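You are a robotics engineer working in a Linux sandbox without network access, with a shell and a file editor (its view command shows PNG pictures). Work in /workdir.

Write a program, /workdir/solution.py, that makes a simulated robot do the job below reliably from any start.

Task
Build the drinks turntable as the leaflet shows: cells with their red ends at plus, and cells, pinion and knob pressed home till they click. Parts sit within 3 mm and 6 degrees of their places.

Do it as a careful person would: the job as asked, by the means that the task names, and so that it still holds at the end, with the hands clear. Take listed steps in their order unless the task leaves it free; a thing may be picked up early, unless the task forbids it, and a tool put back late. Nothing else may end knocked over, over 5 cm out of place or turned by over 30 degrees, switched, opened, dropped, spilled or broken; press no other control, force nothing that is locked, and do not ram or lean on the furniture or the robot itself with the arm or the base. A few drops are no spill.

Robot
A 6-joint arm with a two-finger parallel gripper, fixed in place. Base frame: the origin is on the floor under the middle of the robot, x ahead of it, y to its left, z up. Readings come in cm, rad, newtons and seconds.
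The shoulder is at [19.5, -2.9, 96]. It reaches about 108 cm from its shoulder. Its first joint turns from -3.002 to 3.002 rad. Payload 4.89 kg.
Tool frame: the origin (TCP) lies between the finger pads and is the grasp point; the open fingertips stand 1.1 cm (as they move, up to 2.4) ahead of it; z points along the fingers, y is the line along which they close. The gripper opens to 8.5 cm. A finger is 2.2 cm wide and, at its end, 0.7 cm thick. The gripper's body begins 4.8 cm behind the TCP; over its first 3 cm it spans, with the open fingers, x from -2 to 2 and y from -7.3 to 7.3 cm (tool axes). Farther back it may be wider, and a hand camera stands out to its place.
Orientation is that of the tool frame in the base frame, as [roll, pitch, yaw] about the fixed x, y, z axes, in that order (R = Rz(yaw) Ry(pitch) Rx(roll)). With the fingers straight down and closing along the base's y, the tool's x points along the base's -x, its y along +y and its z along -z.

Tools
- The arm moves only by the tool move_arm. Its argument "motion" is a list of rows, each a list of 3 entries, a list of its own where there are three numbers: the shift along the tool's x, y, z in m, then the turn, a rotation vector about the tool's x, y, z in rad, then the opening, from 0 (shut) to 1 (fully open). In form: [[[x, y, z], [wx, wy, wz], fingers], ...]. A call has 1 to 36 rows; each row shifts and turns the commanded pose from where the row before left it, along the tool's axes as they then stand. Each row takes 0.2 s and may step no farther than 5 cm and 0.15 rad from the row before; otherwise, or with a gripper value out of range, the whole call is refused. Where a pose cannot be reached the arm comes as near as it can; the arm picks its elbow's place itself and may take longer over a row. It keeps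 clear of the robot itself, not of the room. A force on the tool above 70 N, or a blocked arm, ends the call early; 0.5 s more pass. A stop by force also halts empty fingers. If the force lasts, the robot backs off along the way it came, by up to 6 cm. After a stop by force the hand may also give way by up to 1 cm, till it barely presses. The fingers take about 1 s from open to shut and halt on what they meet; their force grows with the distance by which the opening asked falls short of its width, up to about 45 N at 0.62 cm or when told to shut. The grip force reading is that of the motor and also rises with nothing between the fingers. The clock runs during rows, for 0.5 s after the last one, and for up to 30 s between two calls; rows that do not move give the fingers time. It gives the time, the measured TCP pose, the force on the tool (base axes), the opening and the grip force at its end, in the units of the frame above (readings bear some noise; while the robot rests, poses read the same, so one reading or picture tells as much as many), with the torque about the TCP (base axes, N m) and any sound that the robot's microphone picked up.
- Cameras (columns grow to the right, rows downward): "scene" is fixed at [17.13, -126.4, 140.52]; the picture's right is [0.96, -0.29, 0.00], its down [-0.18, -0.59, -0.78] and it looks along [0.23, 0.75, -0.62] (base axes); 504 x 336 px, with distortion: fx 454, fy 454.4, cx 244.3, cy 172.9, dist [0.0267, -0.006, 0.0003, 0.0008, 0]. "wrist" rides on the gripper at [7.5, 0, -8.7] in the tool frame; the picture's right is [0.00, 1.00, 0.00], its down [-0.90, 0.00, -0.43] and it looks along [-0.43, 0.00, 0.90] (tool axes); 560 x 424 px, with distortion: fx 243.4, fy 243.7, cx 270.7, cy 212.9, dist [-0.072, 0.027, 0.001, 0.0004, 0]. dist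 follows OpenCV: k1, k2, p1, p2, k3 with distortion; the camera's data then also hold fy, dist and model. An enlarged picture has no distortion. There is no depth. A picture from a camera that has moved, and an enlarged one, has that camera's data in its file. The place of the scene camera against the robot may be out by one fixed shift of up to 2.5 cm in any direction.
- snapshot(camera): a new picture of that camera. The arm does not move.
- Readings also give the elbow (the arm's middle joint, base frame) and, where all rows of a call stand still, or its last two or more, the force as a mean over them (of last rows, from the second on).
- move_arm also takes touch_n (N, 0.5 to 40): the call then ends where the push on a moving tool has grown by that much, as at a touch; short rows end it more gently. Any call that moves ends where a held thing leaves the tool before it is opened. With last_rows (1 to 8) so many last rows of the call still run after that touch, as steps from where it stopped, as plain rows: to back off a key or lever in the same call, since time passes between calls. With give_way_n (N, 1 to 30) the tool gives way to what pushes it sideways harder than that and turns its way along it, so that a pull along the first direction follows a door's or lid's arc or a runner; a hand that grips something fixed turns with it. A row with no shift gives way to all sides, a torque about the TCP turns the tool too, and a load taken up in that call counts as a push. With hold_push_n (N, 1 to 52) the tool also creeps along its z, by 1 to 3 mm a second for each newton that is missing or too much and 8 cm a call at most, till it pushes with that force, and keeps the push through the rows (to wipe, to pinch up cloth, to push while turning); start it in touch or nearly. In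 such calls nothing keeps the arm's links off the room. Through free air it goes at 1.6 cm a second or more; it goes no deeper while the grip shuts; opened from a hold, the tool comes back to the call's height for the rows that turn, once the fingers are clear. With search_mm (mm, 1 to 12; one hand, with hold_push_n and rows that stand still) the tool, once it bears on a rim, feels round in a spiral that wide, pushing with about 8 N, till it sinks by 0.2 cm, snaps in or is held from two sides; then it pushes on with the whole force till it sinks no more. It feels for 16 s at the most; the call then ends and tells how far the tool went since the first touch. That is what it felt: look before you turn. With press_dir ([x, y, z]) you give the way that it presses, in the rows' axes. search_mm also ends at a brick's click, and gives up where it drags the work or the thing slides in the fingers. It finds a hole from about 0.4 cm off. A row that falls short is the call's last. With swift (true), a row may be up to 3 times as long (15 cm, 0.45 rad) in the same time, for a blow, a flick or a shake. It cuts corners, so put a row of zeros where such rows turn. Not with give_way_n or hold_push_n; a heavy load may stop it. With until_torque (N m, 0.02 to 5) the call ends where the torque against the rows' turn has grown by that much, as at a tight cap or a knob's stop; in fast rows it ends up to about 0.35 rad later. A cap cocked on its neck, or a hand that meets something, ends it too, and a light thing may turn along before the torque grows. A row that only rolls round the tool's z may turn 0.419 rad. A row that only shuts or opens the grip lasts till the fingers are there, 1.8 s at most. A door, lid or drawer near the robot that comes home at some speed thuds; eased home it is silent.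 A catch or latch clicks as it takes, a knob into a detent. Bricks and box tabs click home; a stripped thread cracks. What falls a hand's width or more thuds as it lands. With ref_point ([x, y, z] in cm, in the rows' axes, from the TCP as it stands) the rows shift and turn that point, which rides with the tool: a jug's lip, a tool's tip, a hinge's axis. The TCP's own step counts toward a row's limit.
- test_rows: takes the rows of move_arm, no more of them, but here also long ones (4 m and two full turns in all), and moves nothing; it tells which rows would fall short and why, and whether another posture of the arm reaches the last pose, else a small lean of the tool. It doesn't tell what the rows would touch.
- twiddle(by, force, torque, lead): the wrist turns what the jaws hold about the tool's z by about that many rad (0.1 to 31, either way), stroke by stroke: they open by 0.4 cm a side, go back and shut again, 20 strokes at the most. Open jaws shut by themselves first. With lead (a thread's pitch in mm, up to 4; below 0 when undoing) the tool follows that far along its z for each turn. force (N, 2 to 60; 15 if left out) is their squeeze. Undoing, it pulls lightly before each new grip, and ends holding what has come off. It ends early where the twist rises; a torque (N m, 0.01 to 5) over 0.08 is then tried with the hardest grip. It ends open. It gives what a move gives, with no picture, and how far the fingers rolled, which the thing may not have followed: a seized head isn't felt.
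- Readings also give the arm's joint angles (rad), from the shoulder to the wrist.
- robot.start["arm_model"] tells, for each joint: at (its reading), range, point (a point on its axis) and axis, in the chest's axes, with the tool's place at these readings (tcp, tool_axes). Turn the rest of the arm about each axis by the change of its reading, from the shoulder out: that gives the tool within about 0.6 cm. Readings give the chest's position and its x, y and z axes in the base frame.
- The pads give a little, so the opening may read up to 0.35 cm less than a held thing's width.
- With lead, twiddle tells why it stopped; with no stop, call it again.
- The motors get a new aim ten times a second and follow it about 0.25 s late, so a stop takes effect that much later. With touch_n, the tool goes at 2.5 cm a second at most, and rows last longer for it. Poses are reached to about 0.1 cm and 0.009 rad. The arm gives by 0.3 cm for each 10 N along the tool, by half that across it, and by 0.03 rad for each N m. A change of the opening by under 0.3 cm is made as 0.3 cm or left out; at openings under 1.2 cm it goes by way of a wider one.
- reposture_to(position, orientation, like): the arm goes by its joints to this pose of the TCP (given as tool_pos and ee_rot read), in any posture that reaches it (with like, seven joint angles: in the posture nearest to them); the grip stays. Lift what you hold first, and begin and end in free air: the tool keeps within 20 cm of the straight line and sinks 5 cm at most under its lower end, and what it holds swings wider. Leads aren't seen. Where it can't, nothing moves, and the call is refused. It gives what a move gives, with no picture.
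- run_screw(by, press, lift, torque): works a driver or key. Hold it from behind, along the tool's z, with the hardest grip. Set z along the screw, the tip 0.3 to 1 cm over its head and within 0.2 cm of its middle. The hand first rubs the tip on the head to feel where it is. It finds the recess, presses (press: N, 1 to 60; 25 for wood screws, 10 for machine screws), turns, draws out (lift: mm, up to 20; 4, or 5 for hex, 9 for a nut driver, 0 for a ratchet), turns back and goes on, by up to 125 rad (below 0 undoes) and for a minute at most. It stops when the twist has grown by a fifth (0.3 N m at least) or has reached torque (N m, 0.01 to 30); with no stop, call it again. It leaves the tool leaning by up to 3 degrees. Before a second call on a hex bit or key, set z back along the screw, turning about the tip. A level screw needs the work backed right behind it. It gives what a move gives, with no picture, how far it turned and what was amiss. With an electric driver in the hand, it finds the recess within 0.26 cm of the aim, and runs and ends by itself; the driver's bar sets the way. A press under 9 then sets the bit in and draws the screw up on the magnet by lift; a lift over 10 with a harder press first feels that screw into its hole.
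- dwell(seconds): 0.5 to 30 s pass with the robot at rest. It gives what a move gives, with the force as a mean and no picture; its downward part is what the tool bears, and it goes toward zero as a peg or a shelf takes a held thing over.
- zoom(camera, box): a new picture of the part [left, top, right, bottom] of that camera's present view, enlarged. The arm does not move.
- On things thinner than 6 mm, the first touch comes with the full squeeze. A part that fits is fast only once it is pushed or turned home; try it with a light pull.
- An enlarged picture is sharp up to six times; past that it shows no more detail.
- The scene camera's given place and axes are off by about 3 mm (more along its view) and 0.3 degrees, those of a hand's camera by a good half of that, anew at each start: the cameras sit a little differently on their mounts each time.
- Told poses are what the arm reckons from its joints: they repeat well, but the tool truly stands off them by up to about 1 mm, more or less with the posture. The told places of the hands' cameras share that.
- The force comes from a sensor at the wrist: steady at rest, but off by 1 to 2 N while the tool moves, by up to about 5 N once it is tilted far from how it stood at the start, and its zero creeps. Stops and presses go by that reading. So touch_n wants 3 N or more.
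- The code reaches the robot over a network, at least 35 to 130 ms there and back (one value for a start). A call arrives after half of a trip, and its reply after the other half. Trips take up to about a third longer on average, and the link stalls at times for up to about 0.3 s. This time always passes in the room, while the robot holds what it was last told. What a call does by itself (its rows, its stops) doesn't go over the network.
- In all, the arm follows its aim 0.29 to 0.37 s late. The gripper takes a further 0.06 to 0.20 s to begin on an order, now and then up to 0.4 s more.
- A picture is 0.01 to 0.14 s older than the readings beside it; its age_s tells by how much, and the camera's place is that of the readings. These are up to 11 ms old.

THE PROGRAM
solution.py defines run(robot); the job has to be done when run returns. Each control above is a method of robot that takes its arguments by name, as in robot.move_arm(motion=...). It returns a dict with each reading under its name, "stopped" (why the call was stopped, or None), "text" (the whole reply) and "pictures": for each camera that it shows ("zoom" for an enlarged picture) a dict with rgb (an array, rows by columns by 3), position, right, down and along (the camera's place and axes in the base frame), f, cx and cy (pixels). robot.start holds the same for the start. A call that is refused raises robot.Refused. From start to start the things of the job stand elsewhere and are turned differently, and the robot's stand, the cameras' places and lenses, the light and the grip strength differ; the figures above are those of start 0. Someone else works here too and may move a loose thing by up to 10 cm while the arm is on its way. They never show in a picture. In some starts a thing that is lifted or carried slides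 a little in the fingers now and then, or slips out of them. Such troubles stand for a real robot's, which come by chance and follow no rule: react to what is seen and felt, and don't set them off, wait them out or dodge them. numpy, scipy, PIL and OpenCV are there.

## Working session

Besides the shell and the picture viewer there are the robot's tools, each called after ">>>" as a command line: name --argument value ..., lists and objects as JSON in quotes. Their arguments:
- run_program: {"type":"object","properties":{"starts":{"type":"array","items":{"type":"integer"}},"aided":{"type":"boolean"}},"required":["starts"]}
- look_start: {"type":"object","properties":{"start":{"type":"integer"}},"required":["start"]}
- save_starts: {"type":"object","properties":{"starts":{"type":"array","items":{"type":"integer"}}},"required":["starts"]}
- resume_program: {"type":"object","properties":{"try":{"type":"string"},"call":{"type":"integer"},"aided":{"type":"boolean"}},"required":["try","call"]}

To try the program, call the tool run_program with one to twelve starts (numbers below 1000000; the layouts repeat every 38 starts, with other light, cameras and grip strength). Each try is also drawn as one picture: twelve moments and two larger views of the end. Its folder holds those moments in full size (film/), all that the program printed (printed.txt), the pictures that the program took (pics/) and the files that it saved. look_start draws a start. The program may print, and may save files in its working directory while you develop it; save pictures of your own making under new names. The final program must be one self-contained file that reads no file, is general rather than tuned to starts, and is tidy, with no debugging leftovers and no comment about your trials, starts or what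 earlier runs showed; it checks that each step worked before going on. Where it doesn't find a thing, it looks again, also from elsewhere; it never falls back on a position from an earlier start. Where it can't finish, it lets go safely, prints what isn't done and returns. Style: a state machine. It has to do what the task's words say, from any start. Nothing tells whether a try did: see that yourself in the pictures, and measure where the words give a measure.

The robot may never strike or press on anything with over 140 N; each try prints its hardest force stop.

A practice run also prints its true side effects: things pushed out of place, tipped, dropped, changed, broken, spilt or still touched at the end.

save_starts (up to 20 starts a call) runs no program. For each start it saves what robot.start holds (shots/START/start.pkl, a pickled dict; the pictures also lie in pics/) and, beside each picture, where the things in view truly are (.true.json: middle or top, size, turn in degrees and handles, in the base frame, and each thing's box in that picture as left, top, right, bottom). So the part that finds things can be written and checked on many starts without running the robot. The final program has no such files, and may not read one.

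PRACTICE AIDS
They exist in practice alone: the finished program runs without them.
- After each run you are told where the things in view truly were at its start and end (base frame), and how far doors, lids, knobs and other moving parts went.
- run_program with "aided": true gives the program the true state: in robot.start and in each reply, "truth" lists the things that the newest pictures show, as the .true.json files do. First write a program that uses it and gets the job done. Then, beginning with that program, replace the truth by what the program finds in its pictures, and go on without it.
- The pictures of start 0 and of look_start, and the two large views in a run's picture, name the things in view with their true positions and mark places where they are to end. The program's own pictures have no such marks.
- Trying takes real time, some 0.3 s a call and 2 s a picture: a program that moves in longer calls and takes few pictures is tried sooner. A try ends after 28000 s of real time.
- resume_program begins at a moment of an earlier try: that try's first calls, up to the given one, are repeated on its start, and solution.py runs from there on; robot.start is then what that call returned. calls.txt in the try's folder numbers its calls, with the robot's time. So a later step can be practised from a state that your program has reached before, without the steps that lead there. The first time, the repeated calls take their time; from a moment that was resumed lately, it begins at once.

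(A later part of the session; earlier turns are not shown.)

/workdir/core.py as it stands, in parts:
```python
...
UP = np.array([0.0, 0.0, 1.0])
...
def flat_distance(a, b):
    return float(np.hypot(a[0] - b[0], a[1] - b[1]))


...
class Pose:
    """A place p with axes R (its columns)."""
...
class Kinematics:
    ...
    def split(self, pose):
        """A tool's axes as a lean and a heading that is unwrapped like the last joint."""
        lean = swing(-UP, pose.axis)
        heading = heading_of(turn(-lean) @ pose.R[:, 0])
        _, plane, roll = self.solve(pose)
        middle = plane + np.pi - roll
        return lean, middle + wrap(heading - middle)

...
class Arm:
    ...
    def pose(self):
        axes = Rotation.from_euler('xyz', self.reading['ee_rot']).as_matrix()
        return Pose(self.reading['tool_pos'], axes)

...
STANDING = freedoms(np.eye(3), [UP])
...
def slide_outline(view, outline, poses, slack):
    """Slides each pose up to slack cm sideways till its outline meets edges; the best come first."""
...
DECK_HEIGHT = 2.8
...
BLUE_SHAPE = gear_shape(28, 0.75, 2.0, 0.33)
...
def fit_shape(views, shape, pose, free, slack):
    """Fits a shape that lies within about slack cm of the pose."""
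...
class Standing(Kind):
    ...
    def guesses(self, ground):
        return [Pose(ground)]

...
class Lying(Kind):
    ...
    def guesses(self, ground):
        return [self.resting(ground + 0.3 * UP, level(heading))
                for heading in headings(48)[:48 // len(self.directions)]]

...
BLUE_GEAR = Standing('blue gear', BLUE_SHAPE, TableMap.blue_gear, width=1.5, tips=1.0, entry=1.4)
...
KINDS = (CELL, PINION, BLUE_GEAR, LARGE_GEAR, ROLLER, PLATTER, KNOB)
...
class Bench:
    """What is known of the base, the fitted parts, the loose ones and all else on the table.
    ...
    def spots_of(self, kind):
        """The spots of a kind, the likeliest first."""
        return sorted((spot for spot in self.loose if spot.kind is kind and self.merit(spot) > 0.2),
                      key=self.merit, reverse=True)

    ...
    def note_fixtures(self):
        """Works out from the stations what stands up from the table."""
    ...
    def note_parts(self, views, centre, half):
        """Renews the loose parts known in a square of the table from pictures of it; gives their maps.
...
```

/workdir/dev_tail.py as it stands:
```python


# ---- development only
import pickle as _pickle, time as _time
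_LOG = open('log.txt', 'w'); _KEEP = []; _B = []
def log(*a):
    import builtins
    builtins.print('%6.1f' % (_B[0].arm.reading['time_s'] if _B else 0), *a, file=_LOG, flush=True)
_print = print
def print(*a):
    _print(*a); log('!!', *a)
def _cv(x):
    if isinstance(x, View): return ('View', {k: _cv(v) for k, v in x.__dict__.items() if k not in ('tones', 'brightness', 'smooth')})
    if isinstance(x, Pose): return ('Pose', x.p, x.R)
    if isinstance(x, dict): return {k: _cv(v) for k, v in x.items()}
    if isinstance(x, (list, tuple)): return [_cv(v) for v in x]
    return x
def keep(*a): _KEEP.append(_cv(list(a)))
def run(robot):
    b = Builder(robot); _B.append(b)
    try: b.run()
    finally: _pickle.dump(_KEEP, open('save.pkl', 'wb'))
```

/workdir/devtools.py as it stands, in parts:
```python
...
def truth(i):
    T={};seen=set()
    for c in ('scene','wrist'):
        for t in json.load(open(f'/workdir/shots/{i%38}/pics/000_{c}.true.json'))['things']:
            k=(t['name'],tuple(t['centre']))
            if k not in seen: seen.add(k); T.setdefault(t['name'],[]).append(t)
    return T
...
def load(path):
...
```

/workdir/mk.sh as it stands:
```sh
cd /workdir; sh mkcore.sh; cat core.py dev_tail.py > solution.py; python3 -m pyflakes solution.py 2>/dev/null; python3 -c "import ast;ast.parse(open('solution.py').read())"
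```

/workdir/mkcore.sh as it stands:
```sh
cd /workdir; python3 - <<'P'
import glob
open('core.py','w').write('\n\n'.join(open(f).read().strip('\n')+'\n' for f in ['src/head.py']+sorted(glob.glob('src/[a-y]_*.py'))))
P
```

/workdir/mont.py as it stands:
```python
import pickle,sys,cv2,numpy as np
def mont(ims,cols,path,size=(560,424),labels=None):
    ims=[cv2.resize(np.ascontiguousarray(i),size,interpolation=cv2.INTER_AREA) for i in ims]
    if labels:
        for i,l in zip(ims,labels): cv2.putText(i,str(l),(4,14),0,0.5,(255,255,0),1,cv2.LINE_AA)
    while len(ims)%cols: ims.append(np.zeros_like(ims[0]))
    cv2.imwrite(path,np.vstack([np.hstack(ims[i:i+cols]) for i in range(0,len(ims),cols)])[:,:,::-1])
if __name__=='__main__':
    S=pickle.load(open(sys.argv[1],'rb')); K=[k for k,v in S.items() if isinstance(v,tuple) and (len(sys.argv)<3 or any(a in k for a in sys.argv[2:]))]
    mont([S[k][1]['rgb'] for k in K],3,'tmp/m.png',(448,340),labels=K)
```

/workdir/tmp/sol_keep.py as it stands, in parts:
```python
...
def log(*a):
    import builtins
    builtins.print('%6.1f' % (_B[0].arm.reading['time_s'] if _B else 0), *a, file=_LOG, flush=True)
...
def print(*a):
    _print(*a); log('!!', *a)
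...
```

>>> resume_program --try "033_start52" --call 476

```text
start 52: the program ran to its end; ended at 677 s after 5 calls; force stops 0; side effects: tt platter is still touched; picture: runs/035_start52/film.png
truly, at the start (base frame, cm): turntable base middle [50.3, -61.8, 76.4], turned -100.0 degrees; large gear middle [35.4, -39.8, 75.2], turned 108.0 degrees; blue gear middle [34.2, -64.2, 75.0], turned -178.0 degrees; orange roller middle [44.3, -44.4, 75.5], turned 178.0 degrees; orange roller middle [49.7, -44.5, 75.5], turned -2.0 degrees; orange roller middle [55.5, -44.7, 75.5], turned 178.0 degrees; orange roller middle [61.1, -44.8, 75.5], turned 178.0 degrees; turntable platter middle [39.3, -86.3, 75.6], turned 12.0 degrees; brass pinion middle [33.9, -49.2, 75.0], turned -13.0 degrees; speed knob middle [29.2, -70.9, 75.0], turned 34.0 degrees; battery cell middle [50.8, -40.1, 75.2], turned -11.0 degrees; battery cell middle [67.9, -33.2, 74.7], turned 13.0 degrees
truly, at the end (base frame, cm): turntable base middle [50.3, -61.9, 76.4], turned -100.0 degrees; orange roller middle [49.0, -56.7, 78.4], turned -145.0 degrees; turntable platter middle [51.3, -62.5, 83.8], turned 10.0 degrees; speed knob middle [29.2, -70.9, 75.0], turned 34.0 degrees; parts board middle [52.9, -40.6, 74.3], turned -91.0 degrees; leaflet middle [76.2, -64.8, 87.3], turned -88.0 degrees
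truly, parts that move: carton inner wall turns from 90 (shut) to 0 (open) degrees: 0 at the start, 0 to 0 on the way, 0 at the end; carton wall top turns from 90 (shut) to 0 (open) degrees: 0 at the start, 0 to 0 on the way, 0 at the end; carton front wall turns from 90 (shut) to 0 (open) degrees: -0 at the start, -0 to -0 on the way, -0 at the end; carton right front ear turns from 90 (shut) to 0 (open) degrees: 0 at the start, 0 to 0 on the way, 0 at the end; carton left front ear turns from 90 (shut) to 0 (open) degrees: 0 at the start, 0 to 0 on the way, 0 at the end
669.8 0.43 [0.1, 0.19, 0.03] [-0.4 -0.8 -2.1]
673.5 0.43 [0.13, 0.19, 0.04] [-0.3, -1.0, -2.4]
677.3 0.43 [0.1, 0.16, 0.04] [-0.5, -0.8, -2.5]
```

```bash
cd /workdir && sh mk.sh && cp -r src src_v5
```

```text
(no output)
```

>>> run_program --starts '[64,65,66,67,68,69,70,71,72,73,74,75]'

```text
start 64: the program ran to its end; ended at 809 s after 612 calls; force stops 0; side effects: none; picture: runs/036_start64/film.png
truly, at the start (base frame, cm): turntable base middle [46.8, -66.4, 76.4], turned -90.0 degrees; large gear middle [28.3, -58.9, 75.2], turned -102.0 degrees; blue gear middle [26.1, -44.3, 75.0], turned 115.0 degrees; orange roller middle [38.7, -51.5, 75.5], turned -180.0 degrees; orange roller middle [44.1, -51.5, 75.5], turned 0.0 degrees; orange roller middle [49.9, -51.4, 75.5], turned -180.0 degrees; orange roller middle [55.5, -51.4, 75.5], turned -180.0 degrees; turntable platter middle [46.0, -90.9, 75.6], turned -135.0 degrees; brass pinion middle [24.9, -74.1, 75.0], turned 0.0 degrees; speed knob middle [29.5, -81.4, 75.0], turned 175.0 degrees; battery cell middle [40.0, -41.5, 75.2], turned -156.0 degrees; battery cell middle [46.6, -43.5, 75.2],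 turned -107.0 degrees; carton left front ear middle [26.5, -23.6, 74.1], turned to 0.0 degrees (shut 90.0, open 0.0); carton inner wall middle [36.5, -27.9, 74.1], turned to 0.0 degrees (shut 90.0, open 0.0); carton wall top middle [36.5, -25.7, 74.1], turned to 0.0 degrees (shut 90.0, open 0.0); parts board middle [47.0, -47.5, 74.3], turned -90.0 degrees
truly, at the end (base frame, cm): turntable base middle [46.8, -66.4, 76.4], turned -90.0 degrees; turntable platter middle [49.5, -66.5, 79.4], turned -134.0 degrees; speed knob middle [37.4, -66.5, 77.8], turned -124.0 degrees; parts board middle [47.0, -47.5, 74.3], turned -90.0 degrees; leaflet middle [73.9, -70.0, 87.3], turned -83.0 degrees
truly, parts that move: carton left front ear turns from 90 (shut) to 0 (open) degrees: 0 at the start, 0 to 0 on the way, 0 at the end; carton inner wall turns from 90 (shut) to 0 (open) degrees: 0 at the start, 0 to 0 on the way, 0 at the end; carton wall top turns from 90 (shut) to 0 (open) degrees: 0 at the start, 0 to 0 on the way, 0 at the end; carton right front ear turns from 90 (shut) to 0 (open) degrees: 0 at the start, 0 to 0 on the way, 0 at the end; carton front wall turns from 90 (shut) to 0 (open) degrees: -0 at the start, -0 to -0 on the way, -0 at the end
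blue gear: it is not where it was looked for
The turntable is built.

start 65: the program ran to its end; ended at 889 s after 627 calls; force stops 0; side effects: none; picture: runs/036_start65/film.png
truly, at the start (base frame, cm): turntable base middle [56.4, -62.7, 76.4], turned -77.0 degrees; large gear middle [39.3, -46.5, 75.2], turned -62.0 degrees; blue gear middle [33.3, -56.2, 75.0], turned 31.0 degrees; orange roller middle [48.6, -47.0, 75.5], turned -175.0 degrees; orange roller middle [54.0, -46.5, 75.5], turned 5.0 degrees; orange roller middle [59.7, -45.9, 75.5], turned -175.0 degrees; orange roller middle [65.3, -45.4, 75.5], turned -175.0 degrees; turntable platter middle [58.4, -86.2, 75.6], turned -12.0 degrees; brass pinion middle [38.0, -61.2, 75.0], turned 145.0 degrees; speed knob middle [39.4, -65.8, 75.0], turned 120.0 degrees; battery cell middle [53.4, -39.4, 75.3], turned 33.0 degrees; battery cell middle [72.1, -45.1, 74.7], turned -90.0 degrees; carton wall top middle [46.5, -20.7, 74.1], turned to 0.0 degrees (shut 90.0, open 0.0); carton front wall middle [46.5, -18.5, 74.1], turned to -0.0 degrees (shut 90.0, open 0.0); carton inner wall middle [46.5, -22.9, 74.1], turned to 0.0 degrees (shut 90.0, open 0.0); carton right front ear middle [56.5, -18.6, 74.1], turned to 0.0 degrees (shut 90.0, open 0.0)
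truly, at the end (base frame, cm): turntable base middle [56.4, -62.7, 76.4], turned -77.0 degrees; turntable platter middle [59.0, -62.1, 79.4], turned -13.0 degrees; speed knob middle [47.3, -64.8, 77.8], turned -37.0 degrees; parts board middle [56.4, -42.2, 74.3], turned -85.0 degrees; leaflet middle [85.1, -69.5, 87.3], turned -82.0 degrees; snow screen middle [42.2, -105.5, 75.1], turned -90.0 degrees; snow drawer middle [60.0, -105.5, 76.6], turned -90.0 degrees
truly, parts that move: carton wall top turns from 90 (shut) to 0 (open) degrees: 0 at the start, 0 to 0 on the way, 0 at the end; carton front wall turns from 90 (shut) to 0 (open) degrees: -0 at the start, -0 to -0 on the way, -0 at the end; carton inner wall turns from 90 (shut) to 0 (open) degrees: 0 at the start, 0 to 0 on the way, 0 at the end; carton right front ear turns from 90 (shut) to 0 (open) degrees: 0 at the start, 0 to 0 on the way, 0 at the end; carton left front ear turns from 90 (shut) to 0 (open) degrees: 0 at the start, 0 to 0 on the way, 0 at the end
cell: it has slipped out of the fingers
knob: it has slipped out of the fingers
knob: it has to be laid down anew
The turntable is built.

start 66: the program ran to its end; ended at 705 s after 549 calls; force stops 0; side effects: none; picture: runs/036_start66/film.png
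truly, at the start (base frame, cm): turntable base middle [54.7, -58.1, 76.4], turned -95.0 degrees; large gear middle [38.0, -30.6, 75.2], turned -135.0 degrees; blue gear middle [34.5, -42.1, 75.0], turned -112.0 degrees; orange roller middle [49.4, -41.4, 75.5], turned -170.0 degrees; orange roller middle [54.8, -40.4, 75.5], turned 10.0 degrees; orange roller middle [60.4, -39.4, 75.5], turned -170.0 degrees; orange roller middle [65.9, -38.4, 75.5], turned -170.0 degrees; turntable platter middle [48.5, -82.1, 75.6], turned -62.0 degrees; brass pinion middle [34.6, -54.4, 75.0], turned 60.0 degrees; speed knob middle [38.8, -59.3, 75.0], turned 19.0 degrees; battery cell middle [40.1, -40.1, 74.7], turned -52.0 degrees; battery cell middle [59.3, -34.5, 75.3], turned -152.0 degrees; parts board middle [56.9, -36.0, 74.3], turned -80.0 degrees
truly, at the end (base frame, cm): turntable base middle [54.7, -58.1, 76.4], turned -95.0 degrees; turntable platter middle [57.3, -58.4, 79.4], turned -63.0 degrees; speed knob middle [45.3, -57.2, 77.8], turned 64.0 degrees; parts board middle [56.9, -36.0, 74.3], turned -80.0 degrees; leaflet middle [82.9, -50.1, 87.3], turned -83.0 degrees
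truly, parts that move: carton inner wall turns from 90 (shut) to 0 (open) degrees: 0 at the start, 0 to 0 on the way, 0 at the end; carton wall top turns from 90 (shut) to 0 (open) degrees: 0 at the start, 0 to 0 on the way, 0 at the end; carton front wall turns from 90 (shut) to 0 (open) degrees: -0 at the start, -0 to -0 on the way, -0 at the end; carton left front ear turns from 90 (shut) to 0 (open) degrees: 0 at the start, 0 to 0 on the way, 0 at the end; carton right front ear turns from 90 (shut) to 0 (open) degrees: 0 at the start, 0 to 0 on the way, 0 at the end
The turntable is built.

start 67: the program ran to its end; ended at 2294 s after 1339 calls; force stops 0; side effects: none; picture: runs/036_start67/film.png
truly, at the start (base frame, cm): turntable base middle [55.8, -53.7, 76.4], turned -86.0 degrees; large gear middle [35.0, -32.6, 75.2], turned 13.0 degrees; blue gear middle [40.2, -65.3, 75.0], turned -95.0 degrees; orange roller middle [45.9, -38.9, 75.5], turned -177.0 degrees; orange roller middle [51.4, -38.6, 75.5], turned 3.0 degrees; orange roller middle [57.1, -38.3, 75.5], turned -177.0 degrees; orange roller middle [62.7, -38.0, 75.5], turned -177.0 degrees; turntable platter middle [49.7, -79.7, 75.6], turned 78.0 degrees; brass pinion middle [38.9, -60.5, 75.0], turned 23.0 degrees; speed knob middle [33.0, -75.1, 75.0], turned -97.0 degrees; battery cell middle [39.3, -44.8, 74.7], turned -68.0 degrees; battery cell middle [55.1, -32.3, 75.2], turned -11.0 degrees; carton inner wall middle [46.5, -17.9, 74.1], turned to 0.0 degrees (shut 90.0, open 0.0); carton wall top middle [46.5, -15.7, 74.1], turned to 0.0 degrees (shut 90.0, open 0.0); parts board middle [54.0, -34.5, 74.3], turned -87.0 degrees; carton front wall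 middle [46.5, -13.5, 74.1], turned to -0.0 degrees (shut 90.0, open 0.0)
truly, at the end (base frame, cm): turntable base middle [55.8, -53.7, 76.4], turned -86.0 degrees; turntable platter middle [58.4, -53.5, 79.4], turned 75.0 degrees; speed knob middle [33.0, -75.1, 75.0], turned -97.0 degrees
truly, parts that move: carton inner wall turns from 90 (shut) to 0 (open) degrees: 0 at the start, 0 to 0 on the way, 0 at the end; carton wall top turns from 90 (shut) to 0 (open) degrees: 0 at the start, 0 to 0 on the way, 0 at the end; carton front wall turns from 90 (shut) to 0 (open) degrees: -0 at the start, -0 to -0 on the way, -0 at the end; carton right front ear turns from 90 (shut) to 0 (open) degrees: 0 at the start, 0 to 0 on the way, 0 at the end; carton left front ear turns from 90 (shut) to 0 (open) degrees: 0 at the start, 0 to 0 on the way, 0 at the end; carton right side turns from 90 (shut) to 0 (open) degrees: 0 at the start, 0 to 0 on the way, 0 at the end; carton right back ear turns from 90 (shut) to 0 (open) degrees: 0 at the start, 0 to 0 on the way, 0 at the end; carton back wall turns from 90 (shut) to 0 (open) degrees: -0 at the start, -0 to -0 on the way, -0 at the end
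large gear: it no longer lies where it was seen
platter: it sags in the fingers
platter: the base is nowhere to be seen
platter: the base is nowhere to be seen
platter: the base is nowhere to be seen
platter: the base is nowhere to be seen
platter: the base is nowhere to be seen
platter: the base is nowhere to be seen
platter: the base is nowhere to be seen
platter: the base is nowhere to be seen
platter: the base is nowhere to be seen
platter: the base is nowhere to be seen
platter: the base is nowhere to be seen
platter: the base is nowhere to be seen
platter: the base is nowhere to be seen
platter: the base is nowhere to be seen
platter: the base is nowhere to be seen
platter: the base is nowhere to be seen
platter: the base is nowhere to be seen
platter: the base is nowhere to be seen
platter: the base is nowhere to be seen
platter: the base is nowhere to be seen
platter: the base is nowhere to be seen
platter: the base is nowhere to be seen
platter: the base is nowhere to be seen
platter: the base is nowhere to be seen
Not fitted: platter, knob

start 68: the program ran to its end; ended at 760 s after 544 calls; force stops 0; side effects: none; picture: runs/036_start68/film.png
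truly, at the start (base frame, cm): turntable base middle [49.6, -59.3, 76.4], turned -94.0 degrees; large gear middle [32.8, -36.3, 75.2], turned -95.0 degrees; blue gear middle [27.3, -66.8, 75.0], turned -62.0 degrees; orange roller middle [40.6, -44.2, 75.5], turned 179.0 degrees; orange roller middle [46.0, -44.2, 75.5], turned -1.0 degrees; orange roller middle [51.8, -44.3, 75.5], turned 179.0 degrees; orange roller middle [57.4, -44.4, 75.5], turned 179.0 degrees; turntable platter middle [41.8, -84.8, 75.6], turned 128.0 degrees; brass pinion middle [31.6, -49.6, 75.0], turned 155.0 degrees; speed knob middle [32.3, -64.2, 75.0], turned 91.0 degrees; battery cell middle [40.0, -37.8, 75.2], turned -114.0 degrees; battery cell middle [59.7, -33.6, 75.2], turned 94.0 degrees; parts board middle [48.9, -40.3, 74.3], turned -91.0 degrees; carton inner wall middle [41.5, -22.9, 74.1], turned to 0.0 degrees (shut 90.0, open 0.0); carton wall top middle [41.5, -20.7, 74.1], turned to 0.0 degrees (shut 90.0, open 0.0); carton front wall middle [41.5, -18.5, 74.1], turned to -0.0 degrees (shut 90.0, open 0.0)
truly, at the end (base frame, cm): turntable base middle [49.6, -59.3, 76.4], turned -94.0 degrees; turntable platter middle [52.1, -59.5, 79.4], turned 132.0 degrees; speed knob middle [40.2, -58.7, 77.8], turned 153.0 degrees; parts board middle [49.0, -40.3, 74.3], turned -91.0 degrees; leaflet middle [77.2, -73.0, 87.3], turned -81.0 degrees
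truly, parts that move: carton inner wall turns from 90 (shut) to 0 (open) degrees: 0 at the start, 0 to 0 on the way, 0 at the end; carton wall top turns from 90 (shut) to 0 (open) degrees: 0 at the start, 0 to 0 on the way, 0 at the end; carton front wall turns from 90 (shut) to 0 (open) degrees: -0 at the start, -0 to -0 on the way, -0 at the end; carton right front ear turns from 90 (shut) to 0 (open) degrees: 0 at the start, 0 to 0 on the way, 0 at the end; carton left front ear turns from 90 (shut) to 0 (open) degrees: 0 at the start, 0 to 0 on the way, 0 at the end
The turntable is built.

start 69: the program ran to its end; ended at 752 s after 550 calls; force stops 0; side effects: none; picture: runs/036_start69/film.png
truly, at the start (base frame, cm): turntable base middle [57.2, -59.0, 76.4], turned -85.0 degrees; large gear middle [36.2, -34.7, 75.2], turned -105.0 degrees; blue gear middle [40.6, -53.7, 75.0], turned -151.0 degrees; orange roller middle [47.1, -44.2, 75.5], turned -176.0 degrees; orange roller middle [52.5, -43.8, 75.5], turned 4.0 degrees; orange roller middle [58.2, -43.3, 75.5], turned -176.0 degrees; orange roller middle [63.8, -42.9, 75.5], turned -176.0 degrees; turntable platter middle [59.1, -86.0, 75.6], turned -177.0 degrees; brass pinion middle [37.7, -65.1, 75.0], turned -59.0 degrees; speed knob middle [35.9, -75.7, 75.0], turned -83.0 degrees; battery cell middle [46.6, -36.5, 75.2], turned 46.0 degrees; battery cell middle [54.7, -32.0, 75.1], turned 94.0 degrees; carton middle [46.5, -9.2, 74.1], turned 0.0 degrees; carton right side middle [56.6, -9.1, 74.1], turned to 0.0 degrees (shut 90.0, open 0.0); carton back wall middle [46.5, 0.2, 74.1], turned to -0.0 degrees (shut 90.0, open 0.0); carton right back ear middle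 [56.5, 0.1, 74.1], turned to 0.0 degrees (shut 90.0, open 0.0)
truly, at the end (base frame, cm): turntable base middle [57.2, -59.0, 76.4], turned -85.0 degrees; turntable platter middle [59.7, -58.9, 79.4], turned -177.0 degrees; speed knob middle [47.8, -59.8, 77.8], turned -112.0 degrees; parts board middle [55.1, -39.6, 74.3], turned -86.0 degrees; leaflet middle [82.1, -63.4, 87.3], turned -90.0 degrees
truly, parts that move: carton right side turns from 90 (shut) to 0 (open) degrees: 0 at the start, 0 to 0 on the way, 0 at the end; carton back wall turns from 90 (shut) to 0 (open) degrees: -0 at the start, -0 to -0 on the way, -0 at the end; carton right back ear turns from 90 (shut) to 0 (open) degrees: 0 at the start, 0 to 0 on the way, 0 at the end; carton inner wall turns from 90 (shut) to 0 (open) degrees: 0 at the start, 0 to 0 on the way, 0 at the end; carton wall top turns from 90 (shut) to 0 (open) degrees: 0 at the start, 0 to 0 on the way, 0 at the end; carton front wall turns from 90 (shut) to 0 (open) degrees: -0 at the start, -0 to -0 on the way, -0 at the end; carton right front ear turns from 90 (shut) to 0 (open) degrees: 0 at the start, 0 to 0 on the way, 0 at the end; carton left front ear turns from 90 (shut) to 0 (open) degrees: 0 at the start, 0 to 0 on the way, 0 at the end
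The turntable is built.

start 70: the program ran to its end; ended at 714 s after 558 calls; force stops 0; side effects: none; picture: runs/036_start70/film.png
truly, at the start (base frame, cm): turntable base middle [41.8, -54.5, 76.4], turned -90.0 degrees; large gear middle [31.3, -38.7, 75.2], turned 37.0 degrees; blue gear middle [28.3, -69.3, 75.0], turned -85.0 degrees; orange roller middle [41.6, -40.2, 75.5], turned 179.0 degrees; orange roller middle [47.0, -40.3, 75.5], turned -1.0 degrees; orange roller middle [52.8, -40.4, 75.5], turned 179.0 degrees; orange roller middle [58.4, -40.4, 75.5], turned 179.0 degrees; turntable platter middle [46.0, -77.7, 75.6], turned 76.0 degrees; brass pinion middle [26.3, -45.9, 75.0], turned 91.0 degrees; speed knob middle [23.8, -62.2, 75.0], turned -123.0 degrees; battery cell middle [40.6, -30.4, 75.2], turned 100.0 degrees; battery cell middle [57.6, -25.9, 74.7], turned 178.0 degrees; carton left front ear middle [26.5, -13.6, 74.1], turned to 0.0 degrees (shut 90.0, open 0.0)
truly, at the end (base frame, cm): turntable base middle [41.8, -54.5, 76.4], turned -90.0 degrees; turntable platter middle [44.3, -54.5, 79.4], turned 78.0 degrees; speed knob middle [32.4, -54.5, 77.8], turned -62.0 degrees; parts board middle [49.9, -36.3, 74.3], turned -91.0 degrees; leaflet middle [74.4, -66.2, 87.3], turned -85.0 degrees
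truly, parts that move: carton left front ear turns from 90 (shut) to 0 (open) degrees: 0 at the start, 0 to 0 on the way, 0 at the end; carton inner wall turns from 90 (shut) to 0 (open) degrees: 0 at the start, 0 to 0 on the way, 0 at the end; carton wall top turns from 90 (shut) to 0 (open) degrees: 0 at the start, 0 to 0 on the way, 0 at the end; carton front wall turns from 90 (shut) to 0 (open) degrees: -0 at the start, -0 to -0 on the way, -0 at the end; carton right front ear turns from 90 (shut) to 0 (open) degrees: 0 at the start, 0 to 0 on the way, 0 at the end
blue gear: it no longer lies where it was seen
The turntable is built.

start 71: the program ran to its end; ended at 748 s after 552 calls; force stops 0; side effects: none; picture: runs/036_start71/film.png
truly, at the start (base frame, cm): turntable base middle [42.3, -68.7, 76.4], turned -88.0 degrees; large gear middle [28.4, -43.7, 75.2], turned 141.0 degrees; blue gear middle [24.5, -55.0, 75.0], turned -25.0 degrees; orange roller middle [37.2, -54.0, 75.5], turned -180.0 degrees; orange roller middle [42.6, -54.0, 75.5], turned 0.0 degrees; orange roller middle [48.4, -54.0, 75.5], turned -180.0 degrees; orange roller middle [54.0, -54.0, 75.5], turned -180.0 degrees; turntable platter middle [38.9, -93.2, 75.6], turned 139.0 degrees; brass pinion middle [30.2, -55.2, 75.0], turned 94.0 degrees; speed knob middle [24.4, -73.4, 75.0], turned 85.0 degrees; battery cell middle [50.6, -45.1, 75.3], turned 138.0 degrees; battery cell middle [57.6, -65.9, 74.7], turned -71.0 degrees; carton left front ear middle [26.5, -28.6, 74.1], turned to 0.0 degrees (shut 90.0, open 0.0); carton inner wall middle [36.5, -32.9, 74.1], turned to 0.0 degrees (shut 90.0, open 0.0)
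truly, at the end (base frame, cm): turntable base middle [42.3, -68.7, 76.4], turned -88.0 degrees; turntable platter middle [44.8, -68.6, 79.4], turned 138.0 degrees; speed knob middle [32.9, -69.1, 77.8], turned 55.0 degrees; parts board middle [45.6, -50.0, 74.3], turned -90.0 degrees; leaflet middle [72.8, -67.5, 87.3], turned -88.0 degrees
truly, parts that move: carton left front ear turns from 90 (shut) to 0 (open) degrees: 0 at the start, 0 to 0 on the way, 0 at the end; carton inner wall turns from 90 (shut) to 0 (open) degrees: 0 at the start, 0 to 0 on the way, 0 at the end; carton wall top turns from 90 (shut) to 0 (open) degrees: 0 at the start, 0 to 0 on the way, 0 at the end; carton front wall turns from 90 (shut) to 0 (open) degrees: -0 at the start, -0 to -0 on the way, -0 at the end; carton right front ear turns from 90 (shut) to 0 (open) degrees: 0 at the start, 0 to 0 on the way, 0 at the end
The turntable is built.

start 72: the program ran to its end; ended at 747 s after 559 calls; force stops 0; side effects: none; picture: runs/036_start72/film.png
truly, at the start (base frame, cm): turntable base middle [58.4, -60.3, 76.4], turned -89.0 degrees; large gear middle [35.1, -55.8, 75.2], turned 138.0 degrees; blue gear middle [36.2, -38.7, 75.0], turned 45.0 degrees; orange roller middle [46.6, -46.8, 75.5], turned -180.0 degrees; orange roller middle [52.0, -46.8, 75.5], turned 0.0 degrees; orange roller middle [57.8, -46.8, 75.5], turned -180.0 degrees; orange roller middle [63.4, -46.7, 75.5], turned -180.0 degrees; turntable platter middle [51.1, -81.3, 75.6], turned 177.0 degrees; brass pinion middle [38.1, -47.4, 75.0], turned 66.0 degrees; speed knob middle [43.0, -65.0, 75.0], turned -37.0 degrees; battery cell middle [49.5, -31.8, 74.7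], turned -135.0 degrees; battery cell middle [65.2, -30.0, 74.7], turned -102.0 degrees; carton back wall middle [46.5, 0.2, 74.1], turned to -0.0 degrees (shut 90.0, open 0.0); carton middle [46.5, -9.2, 74.1], turned 0.0 degrees; carton left back ear middle [36.5, 0.1, 74.1], turned to 0.0 degrees (shut 90.0, open 0.0); carton right back ear middle [56.5, 0.1, 74.1], turned to 0.0 degrees (shut 90.0, open 0.0)
truly, at the end (base frame, cm): turntable base middle [58.4, -60.3, 76.4], turned -89.0 degrees; turntable platter middle [61.2, -60.3, 79.4], turned 177.0 degrees; speed knob middle [49.0, -60.5, 77.8], turned 9.0 degrees; parts board middle [54.9, -42.8, 74.3], turned -90.0 degrees; leaflet middle [81.9, -62.5, 87.3], turned -90.0 degrees
truly, parts that move: carton back wall turns from 90 (shut) to 0 (open) degrees: -0 at the start, -0 to -0 on the way, -0 at the end; carton left back ear turns from 90 (shut) to 0 (open) degrees: 0 at the start, 0 to 0 on the way, 0 at the end; carton right back ear turns from 90 (shut) to 0 (open) degrees: 0 at the start, 0 to 0 on the way, 0 at the end; carton inner wall turns from 90 (shut) to 0 (open) degrees: 0 at the start, 0 to 0 on the way, 0 at the end; carton wall top turns from 90 (shut) to 0 (open) degrees: 0 at the start, 0 to 0 on the way, 0 at the end; carton front wall turns from 90 (shut) to 0 (open) degrees: -0 at the start, -0 to -0 on the way, -0 at the end; carton right front ear turns from 90 (shut) to 0 (open) degrees: 0 at the start, 0 to 0 on the way, 0 at the end; carton left front ear turns from 90 (shut) to 0 (open) degrees: 0 at the start, 0 to 0 on the way, 0 at the end
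The turntable is built.

start 73: the program ran to its end; ended at 698 s after 538 calls; force stops 0; side effects: none; picture: runs/036_start73/film.png
truly, at the start (base frame, cm): turntable base middle [52.0, 56.7, 76.4], turned -6.0 degrees; large gear middle [24.9, 40.0, 75.2], turned 179.0 degrees; blue gear middle [35.8, 41.7, 75.0], turned -84.0 degrees; orange roller middle [33.8, 50.1, 75.5], turned -93.0 degrees; orange roller middle [34.1, 55.5, 75.5], turned 87.0 degrees; orange roller middle [34.4, 61.2, 75.5], turned -93.0 degrees; orange roller middle [34.7, 66.8, 75.5], turned -93.0 degrees; turntable platter middle [75.2, 63.4, 75.6], turned 90.0 degrees; brass pinion middle [44.5, 40.7, 75.0], turned -142.0 degrees; speed knob middle [65.3, 46.7, 75.0], turned 166.0 degrees; battery cell middle [30.2, 43.1, 74.7], turned 54.0 degrees; battery cell middle [28.5, 67.8, 75.2], turned 87.0 degrees; parts board middle [30.3, 58.6, 74.3], turned -3.0 degrees; carton inner wall middle [13.0, 51.5, 74.1], turned to 0.0 degrees (shut 90.0, open 0.0); carton wall top middle [10.8, 51.5, 74.1], turned to 0.0 degrees (shut 90.0, open 0.0); carton left front ear middle [8.6, 41.5, 74.1], turned to 0.0 degrees (shut 90.0, open 0.0)
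truly, at the end (base frame, cm): turntable base middle [52.0, 56.7, 76.4], turned -6.0 degrees; turntable platter middle [52.2, 59.2, 79.4], turned 85.0 degrees; speed knob middle [51.0, 47.4, 77.8], turned -147.0 degrees; parts board middle [30.3, 58.6, 74.3], turned -3.0 degrees; leaflet middle [51.2, 87.9, 87.3], turned 12.0 degrees
truly, parts that move: carton inner wall turns from 90 (shut) to 0 (open) degrees: 0 at the start, 0 to 0 on the way, 0 at the end; carton wall top turns from 90 (shut) to 0 (open) degrees: 0 at the start, 0 to 0 on the way, 0 at the end; carton left front ear turns from 90 (shut) to 0 (open) degrees: 0 at the start, 0 to 0 on the way, 0 at the end; carton right front ear turns from 90 (shut) to 0 (open) degrees: 0 at the start, 0 to 0 on the way, 0 at the end; carton front wall turns from 90 (shut) to 0 (open) degrees: -0 at the start, -0 to -0 on the way, -0 at the end
The turntable is built.

start 74: the program ran to its end; ended at 738 s after 577 calls; force stops 0; side effects: none; picture: runs/036_start74/film.png
truly, at the start (base frame, cm): turntable base middle [45.8, -69.5, 76.4], turned -90.0 degrees; large gear middle [27.1, -48.7, 75.2], turned 121.0 degrees; blue gear middle [30.0, -73.3, 75.0], turned 57.0 degrees; orange roller middle [36.2, -52.6, 75.5], turned 173.0 degrees; orange roller middle [41.6, -53.2, 75.5], turned -7.0 degrees; orange roller middle [47.3, -53.9, 75.5], turned 173.0 degrees; orange roller middle [52.9, -54.6, 75.5], turned 173.0 degrees; turntable platter middle [39.3, -92.5, 75.6], turned 171.0 degrees; brass pinion middle [28.4, -61.3, 75.0], turned 83.0 degrees; speed knob middle [25.1, -70.0, 75.0], turned 83.0 degrees; battery cell middle [45.1, -47.4, 75.2], turned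 159.0 degrees; battery cell middle [58.4, -48.3, 75.0], turned -162.0 degrees; carton right front ear middle [46.5, -28.6, 74.1], turned to 0.0 degrees (shut 90.0, open 0.0); yellow tin middle [54.5, -21.5, 75.3], turned -90.0 degrees; leaflet middle [71.9, -15.5, 87.3], turned -90.0 degrees; parts board middle [44.9, -49.6, 74.3], turned -97.0 degrees
truly, at the end (base frame, cm): turntable base middle [45.8, -69.5, 76.4], turned -90.0 degrees; turntable platter middle [48.4, -69.5, 79.4], turned 168.0 degrees; speed knob middle [36.4, -69.6, 77.8], turned 129.0 degrees; parts board middle [44.9, -49.6, 74.3], turned -97.0 degrees; leaflet middle [73.4, -79.0, 87.3], turned -80.0 degrees
truly, parts that move: carton right front ear turns from 90 (shut) to 0 (open) degrees: 0 at the start, 0 to 0 on the way, 0 at the end; carton inner wall turns from 90 (shut) to 0 (open) degrees: 0 at the start, 0 to 0 on the way, 0 at the end; carton wall top turns from 90 (shut) to 0 (open) degrees: 0 at the start, 0 to 0 on the way, 0 at the end; carton front wall turns from 90 (shut) to 0 (open) degrees: -0 at the start, -0 to -0 on the way, -0 at the end; carton left front ear turns from 90 (shut) to 0 (open) degrees: 0 at the start, 0 to 0 on the way, 0 at the end
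The turntable is built.

start 75: the program ran to its end; ended at 804 s after 602 calls; force stops 0; side effects: none; picture: runs/036_start75/film.png
truly, at the start (base frame, cm): turntable base middle [46.7, -67.3, 76.4], turned 163.0 degrees; large gear middle [27.9, -55.5, 75.2], turned -102.0 degrees; blue gear middle [31.3, -78.2, 75.0], turned 30.0 degrees; orange roller middle [36.1, -47.5, 75.5], turned 178.0 degrees; orange roller middle [41.5, -47.7, 75.5], turned -2.0 degrees; orange roller middle [47.3, -47.9, 75.5], turned 178.0 degrees; orange roller middle [52.9, -48.2, 75.5], turned 178.0 degrees; turntable platter middle [45.1, -92.7, 75.6], turned -98.0 degrees; brass pinion middle [30.6, -68.6, 75.0], turned 47.0 degrees; speed knob middle [25.7, -69.4, 75.0], turned 136.0 degrees; battery cell middle [39.4, -37.8, 75.2], turned -2.0 degrees; battery cell middle [46.0, -38.3, 75.2], turned 15.0 degrees
truly, at the end (base frame, cm): turntable base middle [46.8, -67.3, 76.4], turned 163.0 degrees; turntable platter middle [46.0, -69.9, 79.4], turned -107.0 degrees; speed knob middle [49.5, -58.3, 77.8], turned 121.0 degrees; leaflet middle [73.2, -61.7, 87.3], turned -82.0 degrees; parts board middle [44.7, -43.8, 74.3], turned -92.0 degrees
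truly, parts that move: carton inner wall turns from 90 (shut) to 0 (open) degrees: 0 at the start, 0 to 0 on the way, 0 at the end; carton wall top turns from 90 (shut) to 0 (open) degrees: 0 at the start, 0 to 0 on the way, 0 at the end; carton front wall turns from 90 (shut) to 0 (open) degrees: -0 at the start, -0 to -0 on the way, -0 at the end; carton right front ear turns from 90 (shut) to 0 (open) degrees: 0 at the start, 0 to 0 on the way, 0 at the end; carton left front ear turns from 90 (shut) to 0 (open) degrees: 0 at the start, 0 to 0 on the way, 0 at the end
pinion: it has slipped out of the fingers
pinion: it is not where it was looked for
The turntable is built.
```

```bash
cd /workdir && n=$(grep -n "identify platter" runs/036_start67/log.txt | head -1 | cut -d: -f1); tail -n +$n runs/036_start67/log.txt | grep -v "seated [crpbl][eoila][llnur]" | cut -c1-170 | head -34; echo; grep -A12 "state FIND_PART" runs/036_start64/log.txt | grep -B3 -A6 "blue gear: it is not" | cut -c1-330 | head -24;  grep -h -m1 " survey" runs/036_start64/log.txt | cut -c1-400; echo; grep -A10 "pinion: it has slipped" runs/036_start75/log.txt | cut -c1-400
```

```text
 591.4 identify platter [ 49.6 -79.7  75.5] 0.8 1 [ 49.75 -79.68  73.93] 0.93 446
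 591.4 state INSPECT
 595.0 marks 1.0 116 [0.   0.03 0.01]
 597.9 slanted [0.03 0.   0.  ] 0.98
 597.9 state GRASP
 597.9 grasp 0.21 (array([ 57.4, -75.3,  78.4]), array([ 0.,  0., -1.]), 1.34)
 607.7 hover [ 49.71 -79.71  73.95] 0.82 [ 49.74 -79.69  73.95] [0. 0. 1.] 0.86
 615.3 down True [-0.    0.03 -0.01]
 616.6 grip 0.21 24.7
 618.7 state CARRY
 618.7 in hand [ 0.287 -8.597  5.198] [ 0.001 -0.079 -0.997] was [-0.073 -8.735  4.715] 0.86 276
 625.6 state INSERT
 625.6 in hand [ 0.303 -8.261  5.92 ] [-0.002 -0.163 -0.987] was [ 0.287 -8.597  5.198] 0.82 340
 625.6 !! platter: it sags in the fingers
 625.6 state RECOVER
 628.4 state SET_DOWN
 628.4 set down None
 644.7 marks 0.02 116 [-0.61  0.75  0.91]
 644.7 state FIND_BASE
 647.7 outline [ 58.3 -54.1  76.8] 0.68
 650.4 marks 0.0 0 [0. 0. 0.]
 654.7 outline [ 59.9 -57.5  76.8] 0.53
 658.1 outline [ 58.4 -53.3  76.8] 0.72
 660.8 marks 0.02 116 [-0.2   0.72  0.52]
 664.7 outline [ 60.4 -56.8  76.8] 0.61
 667.9 outline [ 58.4 -53.3  76.8] 0.71
 670.7 marks 0.0 0 [0. 0. 0.]
 675.0 outline [ 59.5 -58.1  76.8] 0.55
 678.7 outline [ 58.4 -54.   76.8] 0.81
 681.4 marks 0.0 0 [0. 0. 0.]
 691.5 outline [ 61.8 -55.6  76.8] 0.56
 694.8 outline [ 58.4 -53.3  76.8] 0.81
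 697.5 marks 0.01 116 [-0.12  0.44 -0.64]
 711.7 !! platter: the base is nowhere to be seen

 280.8 identify blue gear [ 26.  -44.2  75. ] 0.76 1 [ 26.14 -44.38  72.97] 0.36 258
 283.7 !! odd blue gear (array([ 26.12, -44.23,  76.2 ]), array([-0.09,  0.1 , -0.99])) 0.52 290
 288.4 identify blue gear [ 46.8 -42.5  75. ] 0.14 0 [ 47.42 -41.52  74.24] 0.12 257
 288.4 !! blue gear: it is not where it was looked for
 288.4 state SURVEY
 312.5 survey 2 50 [('blue gear', 0.62), ('roller', 0.72), ('roller', 0.69), ('roller', 0.68), ('roller', 0.68), ('platter', 0.8), ('knob', 0.59)]
 312.5 state FIND_PART
 321.0 identify blue gear [ 26.1 -44.4  75. ] 0.75 1 [ 26.13 -44.39  74.  ] 0.95 256
 321.0 state GRASP
 321.0 grasp 0.04 (array([ 26.1, -44.4,  77.5]), array([ 0.,  0., -1.]), 2.8)
  57.3 survey 1 49 [('cell', 0.87), ('cell', 0.79), ('pinion', 0.86), ('blue gear', 0.81), ('roller', 0.66), ('roller', 0.64), ('roller', 0.63), ('roller', 0.51), ('platter', 0.75), ('knob', 0.58)]

 221.7 !! pinion: it has slipped out of the fingers
 221.7 state RECOVER
 226.0 state FIND_PART
 228.1 identify pinion [ 34.9 -68.4  75.1] 0.55 0 [ 34.79 -68.34  74.08] 0.0 222
 235.7 round [ 34.9 -68.4  74.1] [([63.2, -63.2], -83), ([62.0, -10.9], -90)] [('platter', 0.79), ('blue gear', 0.7), ('large gear', 0.85), ('roller', 0.85), ('roller', 0.84), ('roller', 0.81), ('roller', 0.8), ('knob', 0.92)]
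 245.1 round [ 53.6 -49.   74.1] [([63.2, -63.0], -83), ([62.0, -11.0], -90)] [('platter', 0.79), ('blue gear', 0.7), ('large gear', 0.85), ('knob', 0.92), ('roller', 0.69), ('roller', 0.68), ('roller', 0.56), ('roller', 0.54)]
 245.1 !! pinion: it is not where it was looked for
 245.1 state SURVEY
 270.7 survey 1 60 [('pinion', 0.59), ('blue gear', 0.77), ('large gear', 0.75), ('large gear', 0.68), ('large gear', 0.54), ('roller', 0.81), ('roller', 0.77), ('roller', 0.77), ('roller', 0.75), ('platter', 0.67), ('knob', 0.88)]
 270.7 state FIND_PART
 280.9 identify pinion [ 42.1 -57.8  75.1] 0.32 0 [ 42.36 -57.85  74.04] 0.99 222
```

```bash
cd /workdir && cat > t_tmp.py <<'E'
import glob,re,numpy as np
num=lambda s:np.array([float(x) for x in re.findall(r'-?\d+\.?\d*(?:e[-+]\d+)?',s)])
out=[]
for f in sorted(glob.glob('runs/0[23][0-9]_*/log.txt')):
    if int(f[5:8])<22: continue
    kind=None; cur=None
    for l in open(f):
        w=l.split()
        if len(w)<3: continue
        if w[1]=='identify': kind=w[2]
        if kind!='platter': continue
        if w[1]=='down': down=num(l.split('[')[1])[2]
        if w[1]=='grip': cur=[float(w[3]),float(w[2]),down,f[5:-8],[]]; out.append(cur)
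        if w[1]=='in' and cur:
            p,a,was=map(num,re.findall(r'\[(.*?)\]',l)[:3]); sag=abs(a[1]); cur[4].append((round(sag,3),round(p[2]-8.7*sag,2)))
        if w[1] in('inserted','!!') and cur and len(cur)<7: cur.append(' '.join(w[1:4]))
for o in sorted(out)[:45]: print(str(o).replace('np.float64',''))
E
python3 t_tmp.py | cut -c1-150
```

```text
[22.9, 0.31, (-0.02), '031_start43', [((0.076), (4.46))], '!! injected drop', '!! platter: injected']
[24.1, 0.36, (-0.09), '025_start21', [((0.063), (4.42)), ((0.086), (4.4))], 'inserted -0.13 False']
[24.3, 0.4, (-0.07), '022_start12', [((0.054), (4.45)), ((0.083), (4.4))], 'inserted -0.21 False']
[24.5, 0.33, (0.03), '024_start21', [((0.061), (4.51)), ((0.094), (4.48))], 'inserted -0.15 False']
[24.7, 0.21, (-0.01), '036_start67', [((0.079), (4.51)), ((0.163), (4.5))], '!! platter: it', '!! platter: the']
[24.7, 0.43, (-0.35), '031_start43', [], '!! platter: it']
[24.8, 0.39, (-0.0), '031_start43', [((0.052), (4.42)), ((0.083), (4.46))], 'inserted -0.3 False']
[24.9, 0.24, (-0.04), '022_start3', [((0.061), (4.43)), ((0.09), (4.45))], 'inserted -0.33 False']
[25.0, 0.32, (-0.08), '026_start32', [((0.055), (4.35)), ((0.061), (4.37))], 'inserted -0.27 False']
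[26.2, 0.28, (-0.11), '026_start31', [((0.056), (4.35)), ((0.068), (4.32))], 'inserted -0.12 False']
[26.3, 0.19, (-0.02), '036_start69', [((0.042), (4.48)), ((0.076), (4.44))], 'inserted -0.16 False']
[26.8, 0.32, (-0.06), '033_start59', [((0.045), (4.44)), ((0.051), (4.41))], 'inserted -0.07 False']
[27.5, 0.35, (0.03), '025_start34', [((0.045), (4.49)), ((0.052), (4.46))], 'inserted -0.22 False']
[28.2, 0.25, (-0.05), '024_start23', [((0.052), (4.4)), ((0.053), (4.39))], 'inserted -0.2 False']
[28.5, 0.2, (-0.07), '025_start26', [((0.038), (4.47)), ((0.041), (4.48))], 'inserted -0.18 False']
[28.5, 0.24, (-0.06), '032_start45', [((0.041), (4.46)), ((0.042), (4.45))], 'inserted -0.19 False']
[30.1, 0.27, (-0.1), '032_start46', [((0.043), (4.38)), ((0.049), (4.38))], 'inserted -0.22 False']
[30.8, 0.4, (-0.07), '022_start10', [((0.036), (4.41)), ((0.04), (4.4))], 'inserted -0.12 False']
[31.0, 0.4, (-0.06), '036_start75', [((0.032), (4.47)), ((0.037), (4.44))], 'inserted -0.14 False']
[31.0, 0.48, (-0.15), '024_start18', [((0.11), (4.35)), ((0.108), (4.33))], 'inserted 0.05 False']
[31.2, 0.35, (-0.03), '033_start51', [((0.035), (4.43)), ((0.04), (4.43))], 'inserted -0.13 False']
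[31.3, 0.36, (-0.06), '033_start53', [((0.034), (4.43)), ((0.038), (4.43))], 'inserted -0.15 False']
[31.8, 0.24, (-0.03), '033_start61', [((0.041), (4.44)), ((0.045), (4.44))], 'inserted -0.12 False']
[32.2, 0.23, (-0.13), '026_start37', [((0.038), (4.42)), ((0.002), (4.94))], '!! platter: stopped', '!! platter: it']
[32.2, 0.23, (-0.13), '029_start37', [((0.035), (4.41)), ((0.04), (4.38))], 'inserted -0.1 False']
[32.2, 0.32, (-0.02), '022_start5', [((0.036), (4.4)), ((0.041), (4.41))], 'inserted -0.17 False']
[32.4, 0.36, (-0.04), '025_start16', [((0.034), (4.46)), ((0.038), (4.44))], 'inserted -0.01 False']
[32.6, 0.28, (-0.1), '025_start27', [((0.041), (4.4)), ((0.046), (4.38))], 'inserted -0.19 False']
[32.8, 0.2, (0.04), '033_start52', [((0.042), (4.53)), ((0.048), (4.5))], 'inserted -0.12 False']
[33.0, 0.29, (0.06), '033_start52', [((0.041), (4.56)), ((0.085), (4.19))], '!! platter: it', '!! platter: it']
[33.1, 0.29, (0.01), '034_start52', [((0.04), (4.56)), ((0.048), (4.52))], 'inserted -0.16 False']
[33.2, 0.4, (-0.06), '024_start19', [((0.028), (4.5)), ((0.033), (4.46))], 'inserted -0.11 False']
[33.3, 0.24, (-0.0), '023_start7', [((0.039), (4.53)), ((0.04), (4.49))], 'inserted -0.12 False']
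[33.6, 0.28, (-0.04), '036_start71', [((0.035), (4.49)), ((0.053), (4.61))], 'inserted -0.2 False']
[33.6, 0.37, (-0.12), '024_start25', [((0.029), (4.4)), ((0.034), (4.37))], 'inserted -0.01 False']
[34.5, 0.36, (-0.08), '023_start13', [((0.03), (4.42)), ((0.034), (4.41))], 'inserted -0.18 False']
[34.5, 0.38, (-0.03), '033_start57', [((0.029), (4.5)), ((0.037), (4.4))], 'inserted -0.11 False']
[34.6, 0.36, (-0.08), '034_start63', [((0.026), (4.42)), ((0.031), (4.41))], 'inserted -0.07 False']
[34.8, 0.36, (-0.05), '022_start13', [((0.028), (4.45)), ((0.033), (4.45))], 'inserted -0.14 False']
[34.8, 0.37, (-0.04), '026_start60', [((0.032), (4.42)), ((0.036), (4.4))], 'inserted -0.12 False']
[34.8, 0.4, (-0.07), '022_start11', [((0.033), (4.45)), ((0.038), (4.42))], 'inserted -0.12 False']
[35.4, 0.2, (-0.1), '036_start66', [((0.032), (4.42)), ((0.036), (4.41))], 'inserted -0.17 False']
[35.4, 0.29, (-0.02), '031_start42', [((0.035), (4.49)), ((0.042), (4.44))], 'inserted -0.16 False']
[35.5, 0.4, (-0.04), '033_start50', [((0.034), (4.42)), ((0.039), (4.41))], 'inserted -0.06 False']
[35.9, 0.36, (-0.0), '036_start68', [((0.03), (4.5)), ((0.055), (4.63))], 'inserted -0.23 False']
```

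```bash
cd /workdir && cat > t_tmp.py <<'E'
from devtools import *
K=load('runs/036_start64/save.pkl')
H=[k for k in K if k[0]=='identify' and k[1]=='blue gear']
ims=[]
for k in (H[0],H[-1]):
    _,_,vs,p,g=k
    for v in vs:
        ims.append(cv2.resize(v.rgb,(400,303)))
v=H[0][2][0]; g=H[0][4]
print(g)
for q in slide_outline(v,BLUE_SHAPE.plain_outline,BLUE_GEAR.guesses(g),1.0): print(q.p)
q=Pose([26.13,-44.39,74.0]); f=fit_shape([v],BLUE_SHAPE,q,STANDING,0.25); print(f.pose.p,f.support)
Image.fromarray(np.hstack(ims)).save('tmp/a.png')
E
python3 t_tmp.py; grep -B1 -A3 "identify large" runs/036_start64/log.txt | cut -c1-200
```

```text
[ 26.04762351 -44.22743907  74.03098347]
[ 26.22354594 -44.39435205  74.03098347]
[ 26.14018636 -44.37371889  74.02333542] 0.980544747081712
 378.6 round [ 28.3 -59.   74. ] [([64.0, -71.4], -84), ([61.9, -11.5], -90)] [('roller', 0.72), ('platter', 0.8), ('roller', 0.73), ('roller', 0.68), ('roller', 0.55), ('knob', 0.6)]
 384.8 identify large gear [ 41.1 -61.6  75.3] 0.16 0 [ 40.13 -61.74  73.91] 0.09 367
 387.9 identify large gear [ 28.4 -58.8  75.3] 0.87 1 [ 28.35 -58.92  74.  ] 0.87 367
 387.9 state GRASP
 387.9 grasp 0.0 (array([ 28.4, -58.9,  77.5]), array([ 0.,  0., -1.]), 3.3)
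 391.9 hover [ 28.35 -58.92  74.05] 0.91 [ 28.35 -58.92  74.05] [0. 0. 1.] 0.92
```

View /workdir/tmp/a.png

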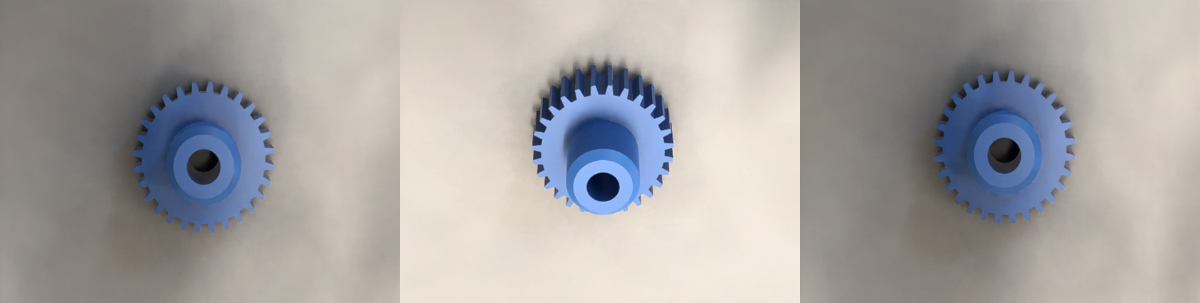

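```bash
cd /workdir && cat > t_surv.py <<'E'
from devtools import *
import glob,sys
NAMES={'cell':'battery cell','pinion':'brass pinion','blue gear':'blue gear','large gear':'large gear','roller':'orange roller','platter':'turntable platter','knob':'speed knob'}
res={k.name:[] for k in KINDS}
for d in sorted(sum((glob.glob(f'runs/{p}_start*') for p in sys.argv[1:]),[])):
    try: K=load(d+'/save.pkl')
    except Exception: continue
    S=[k for k in K if k[0]=='survey']
    if not S: continue
    _,_,views,raised,base=S[0]; i=int(d.split('start')[1]); T=truth(i)
    b=Bench(); b.base=base; b.stations=[(0,v,r) for v,r in zip(views[::2],raised)]; b.note_fixtures()
    b.note_parts(views,base.p-DECK_HEIGHT*UP,46)
    for k in KINDS:
        sp=b.spots_of(k)
        for t in T.get(NAMES[k.name],[]):
            hit=[(n,s) for n,s in enumerate(sp) if flat_distance(s.middle,t['centre'])<2]
            res[k.name].append((round(hit[0][1].score,2),hit[0][0],d[5:]) if hit else (0,-1,d[5:]))
for k,v in res.items(): print(k,len(v),'worst rank',max(x[1] for x in v),sorted(v)[:5])
E
time python3 t_surv.py 033 036 032 031 026
```

```text
cell 90 worst rank 1 [(0.54, 1, '026_start35'), (0.56, 1, '033_start50'), (0.63, 1, '026_start62'), (0.64, 0, '026_start35'), (0.68, 1, '033_start52')]
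pinion 45 worst rank 3 [(0.32, 3, '026_start35'), (0.44, 0, '036_start73'), (0.47, 0, '032_start47'), (0.47, 0, '033_start61'), (0.49, 0, '033_start59')]
blue gear 45 worst rank 0 [(0.49, 0, '033_start50'), (0.6, 0, '032_start49'), (0.64, 0, '036_start73'), (0.65, 0, '026_start35'), (0.68, 0, '031_start42')]
large gear 45 worst rank 0 [(0.36, 0, '036_start64'), (0.59, 0, '033_start54'), (0.64, 0, '026_start37'), (0.66, 0, '033_start58'), (0.69, 0, '036_start74')]
roller 180 worst rank 3 [(0.31, 3, '026_start35'), (0.37, 2, '026_start35'), (0.44, 1, '026_start35'), (0.48, 3, '033_start58'), (0.5, 3, '032_start44')]
platter 45 worst rank 0 [(0.68, 0, '026_start30'), (0.68, 0, '033_start59'), (0.68, 0, '036_start68'), (0.7, 0, '033_start55'), (0.7, 0, '033_start63')]
knob 45 worst rank 0 [(0.42, 0, '026_start35'), (0.54, 0, '032_start44'), (0.57, 0, '033_start58'), (0.58, 0, '036_start64'), (0.67, 0, '031_start42')]
real	2m55.860s
user	2m51.944s
sys	0m4.072s
```

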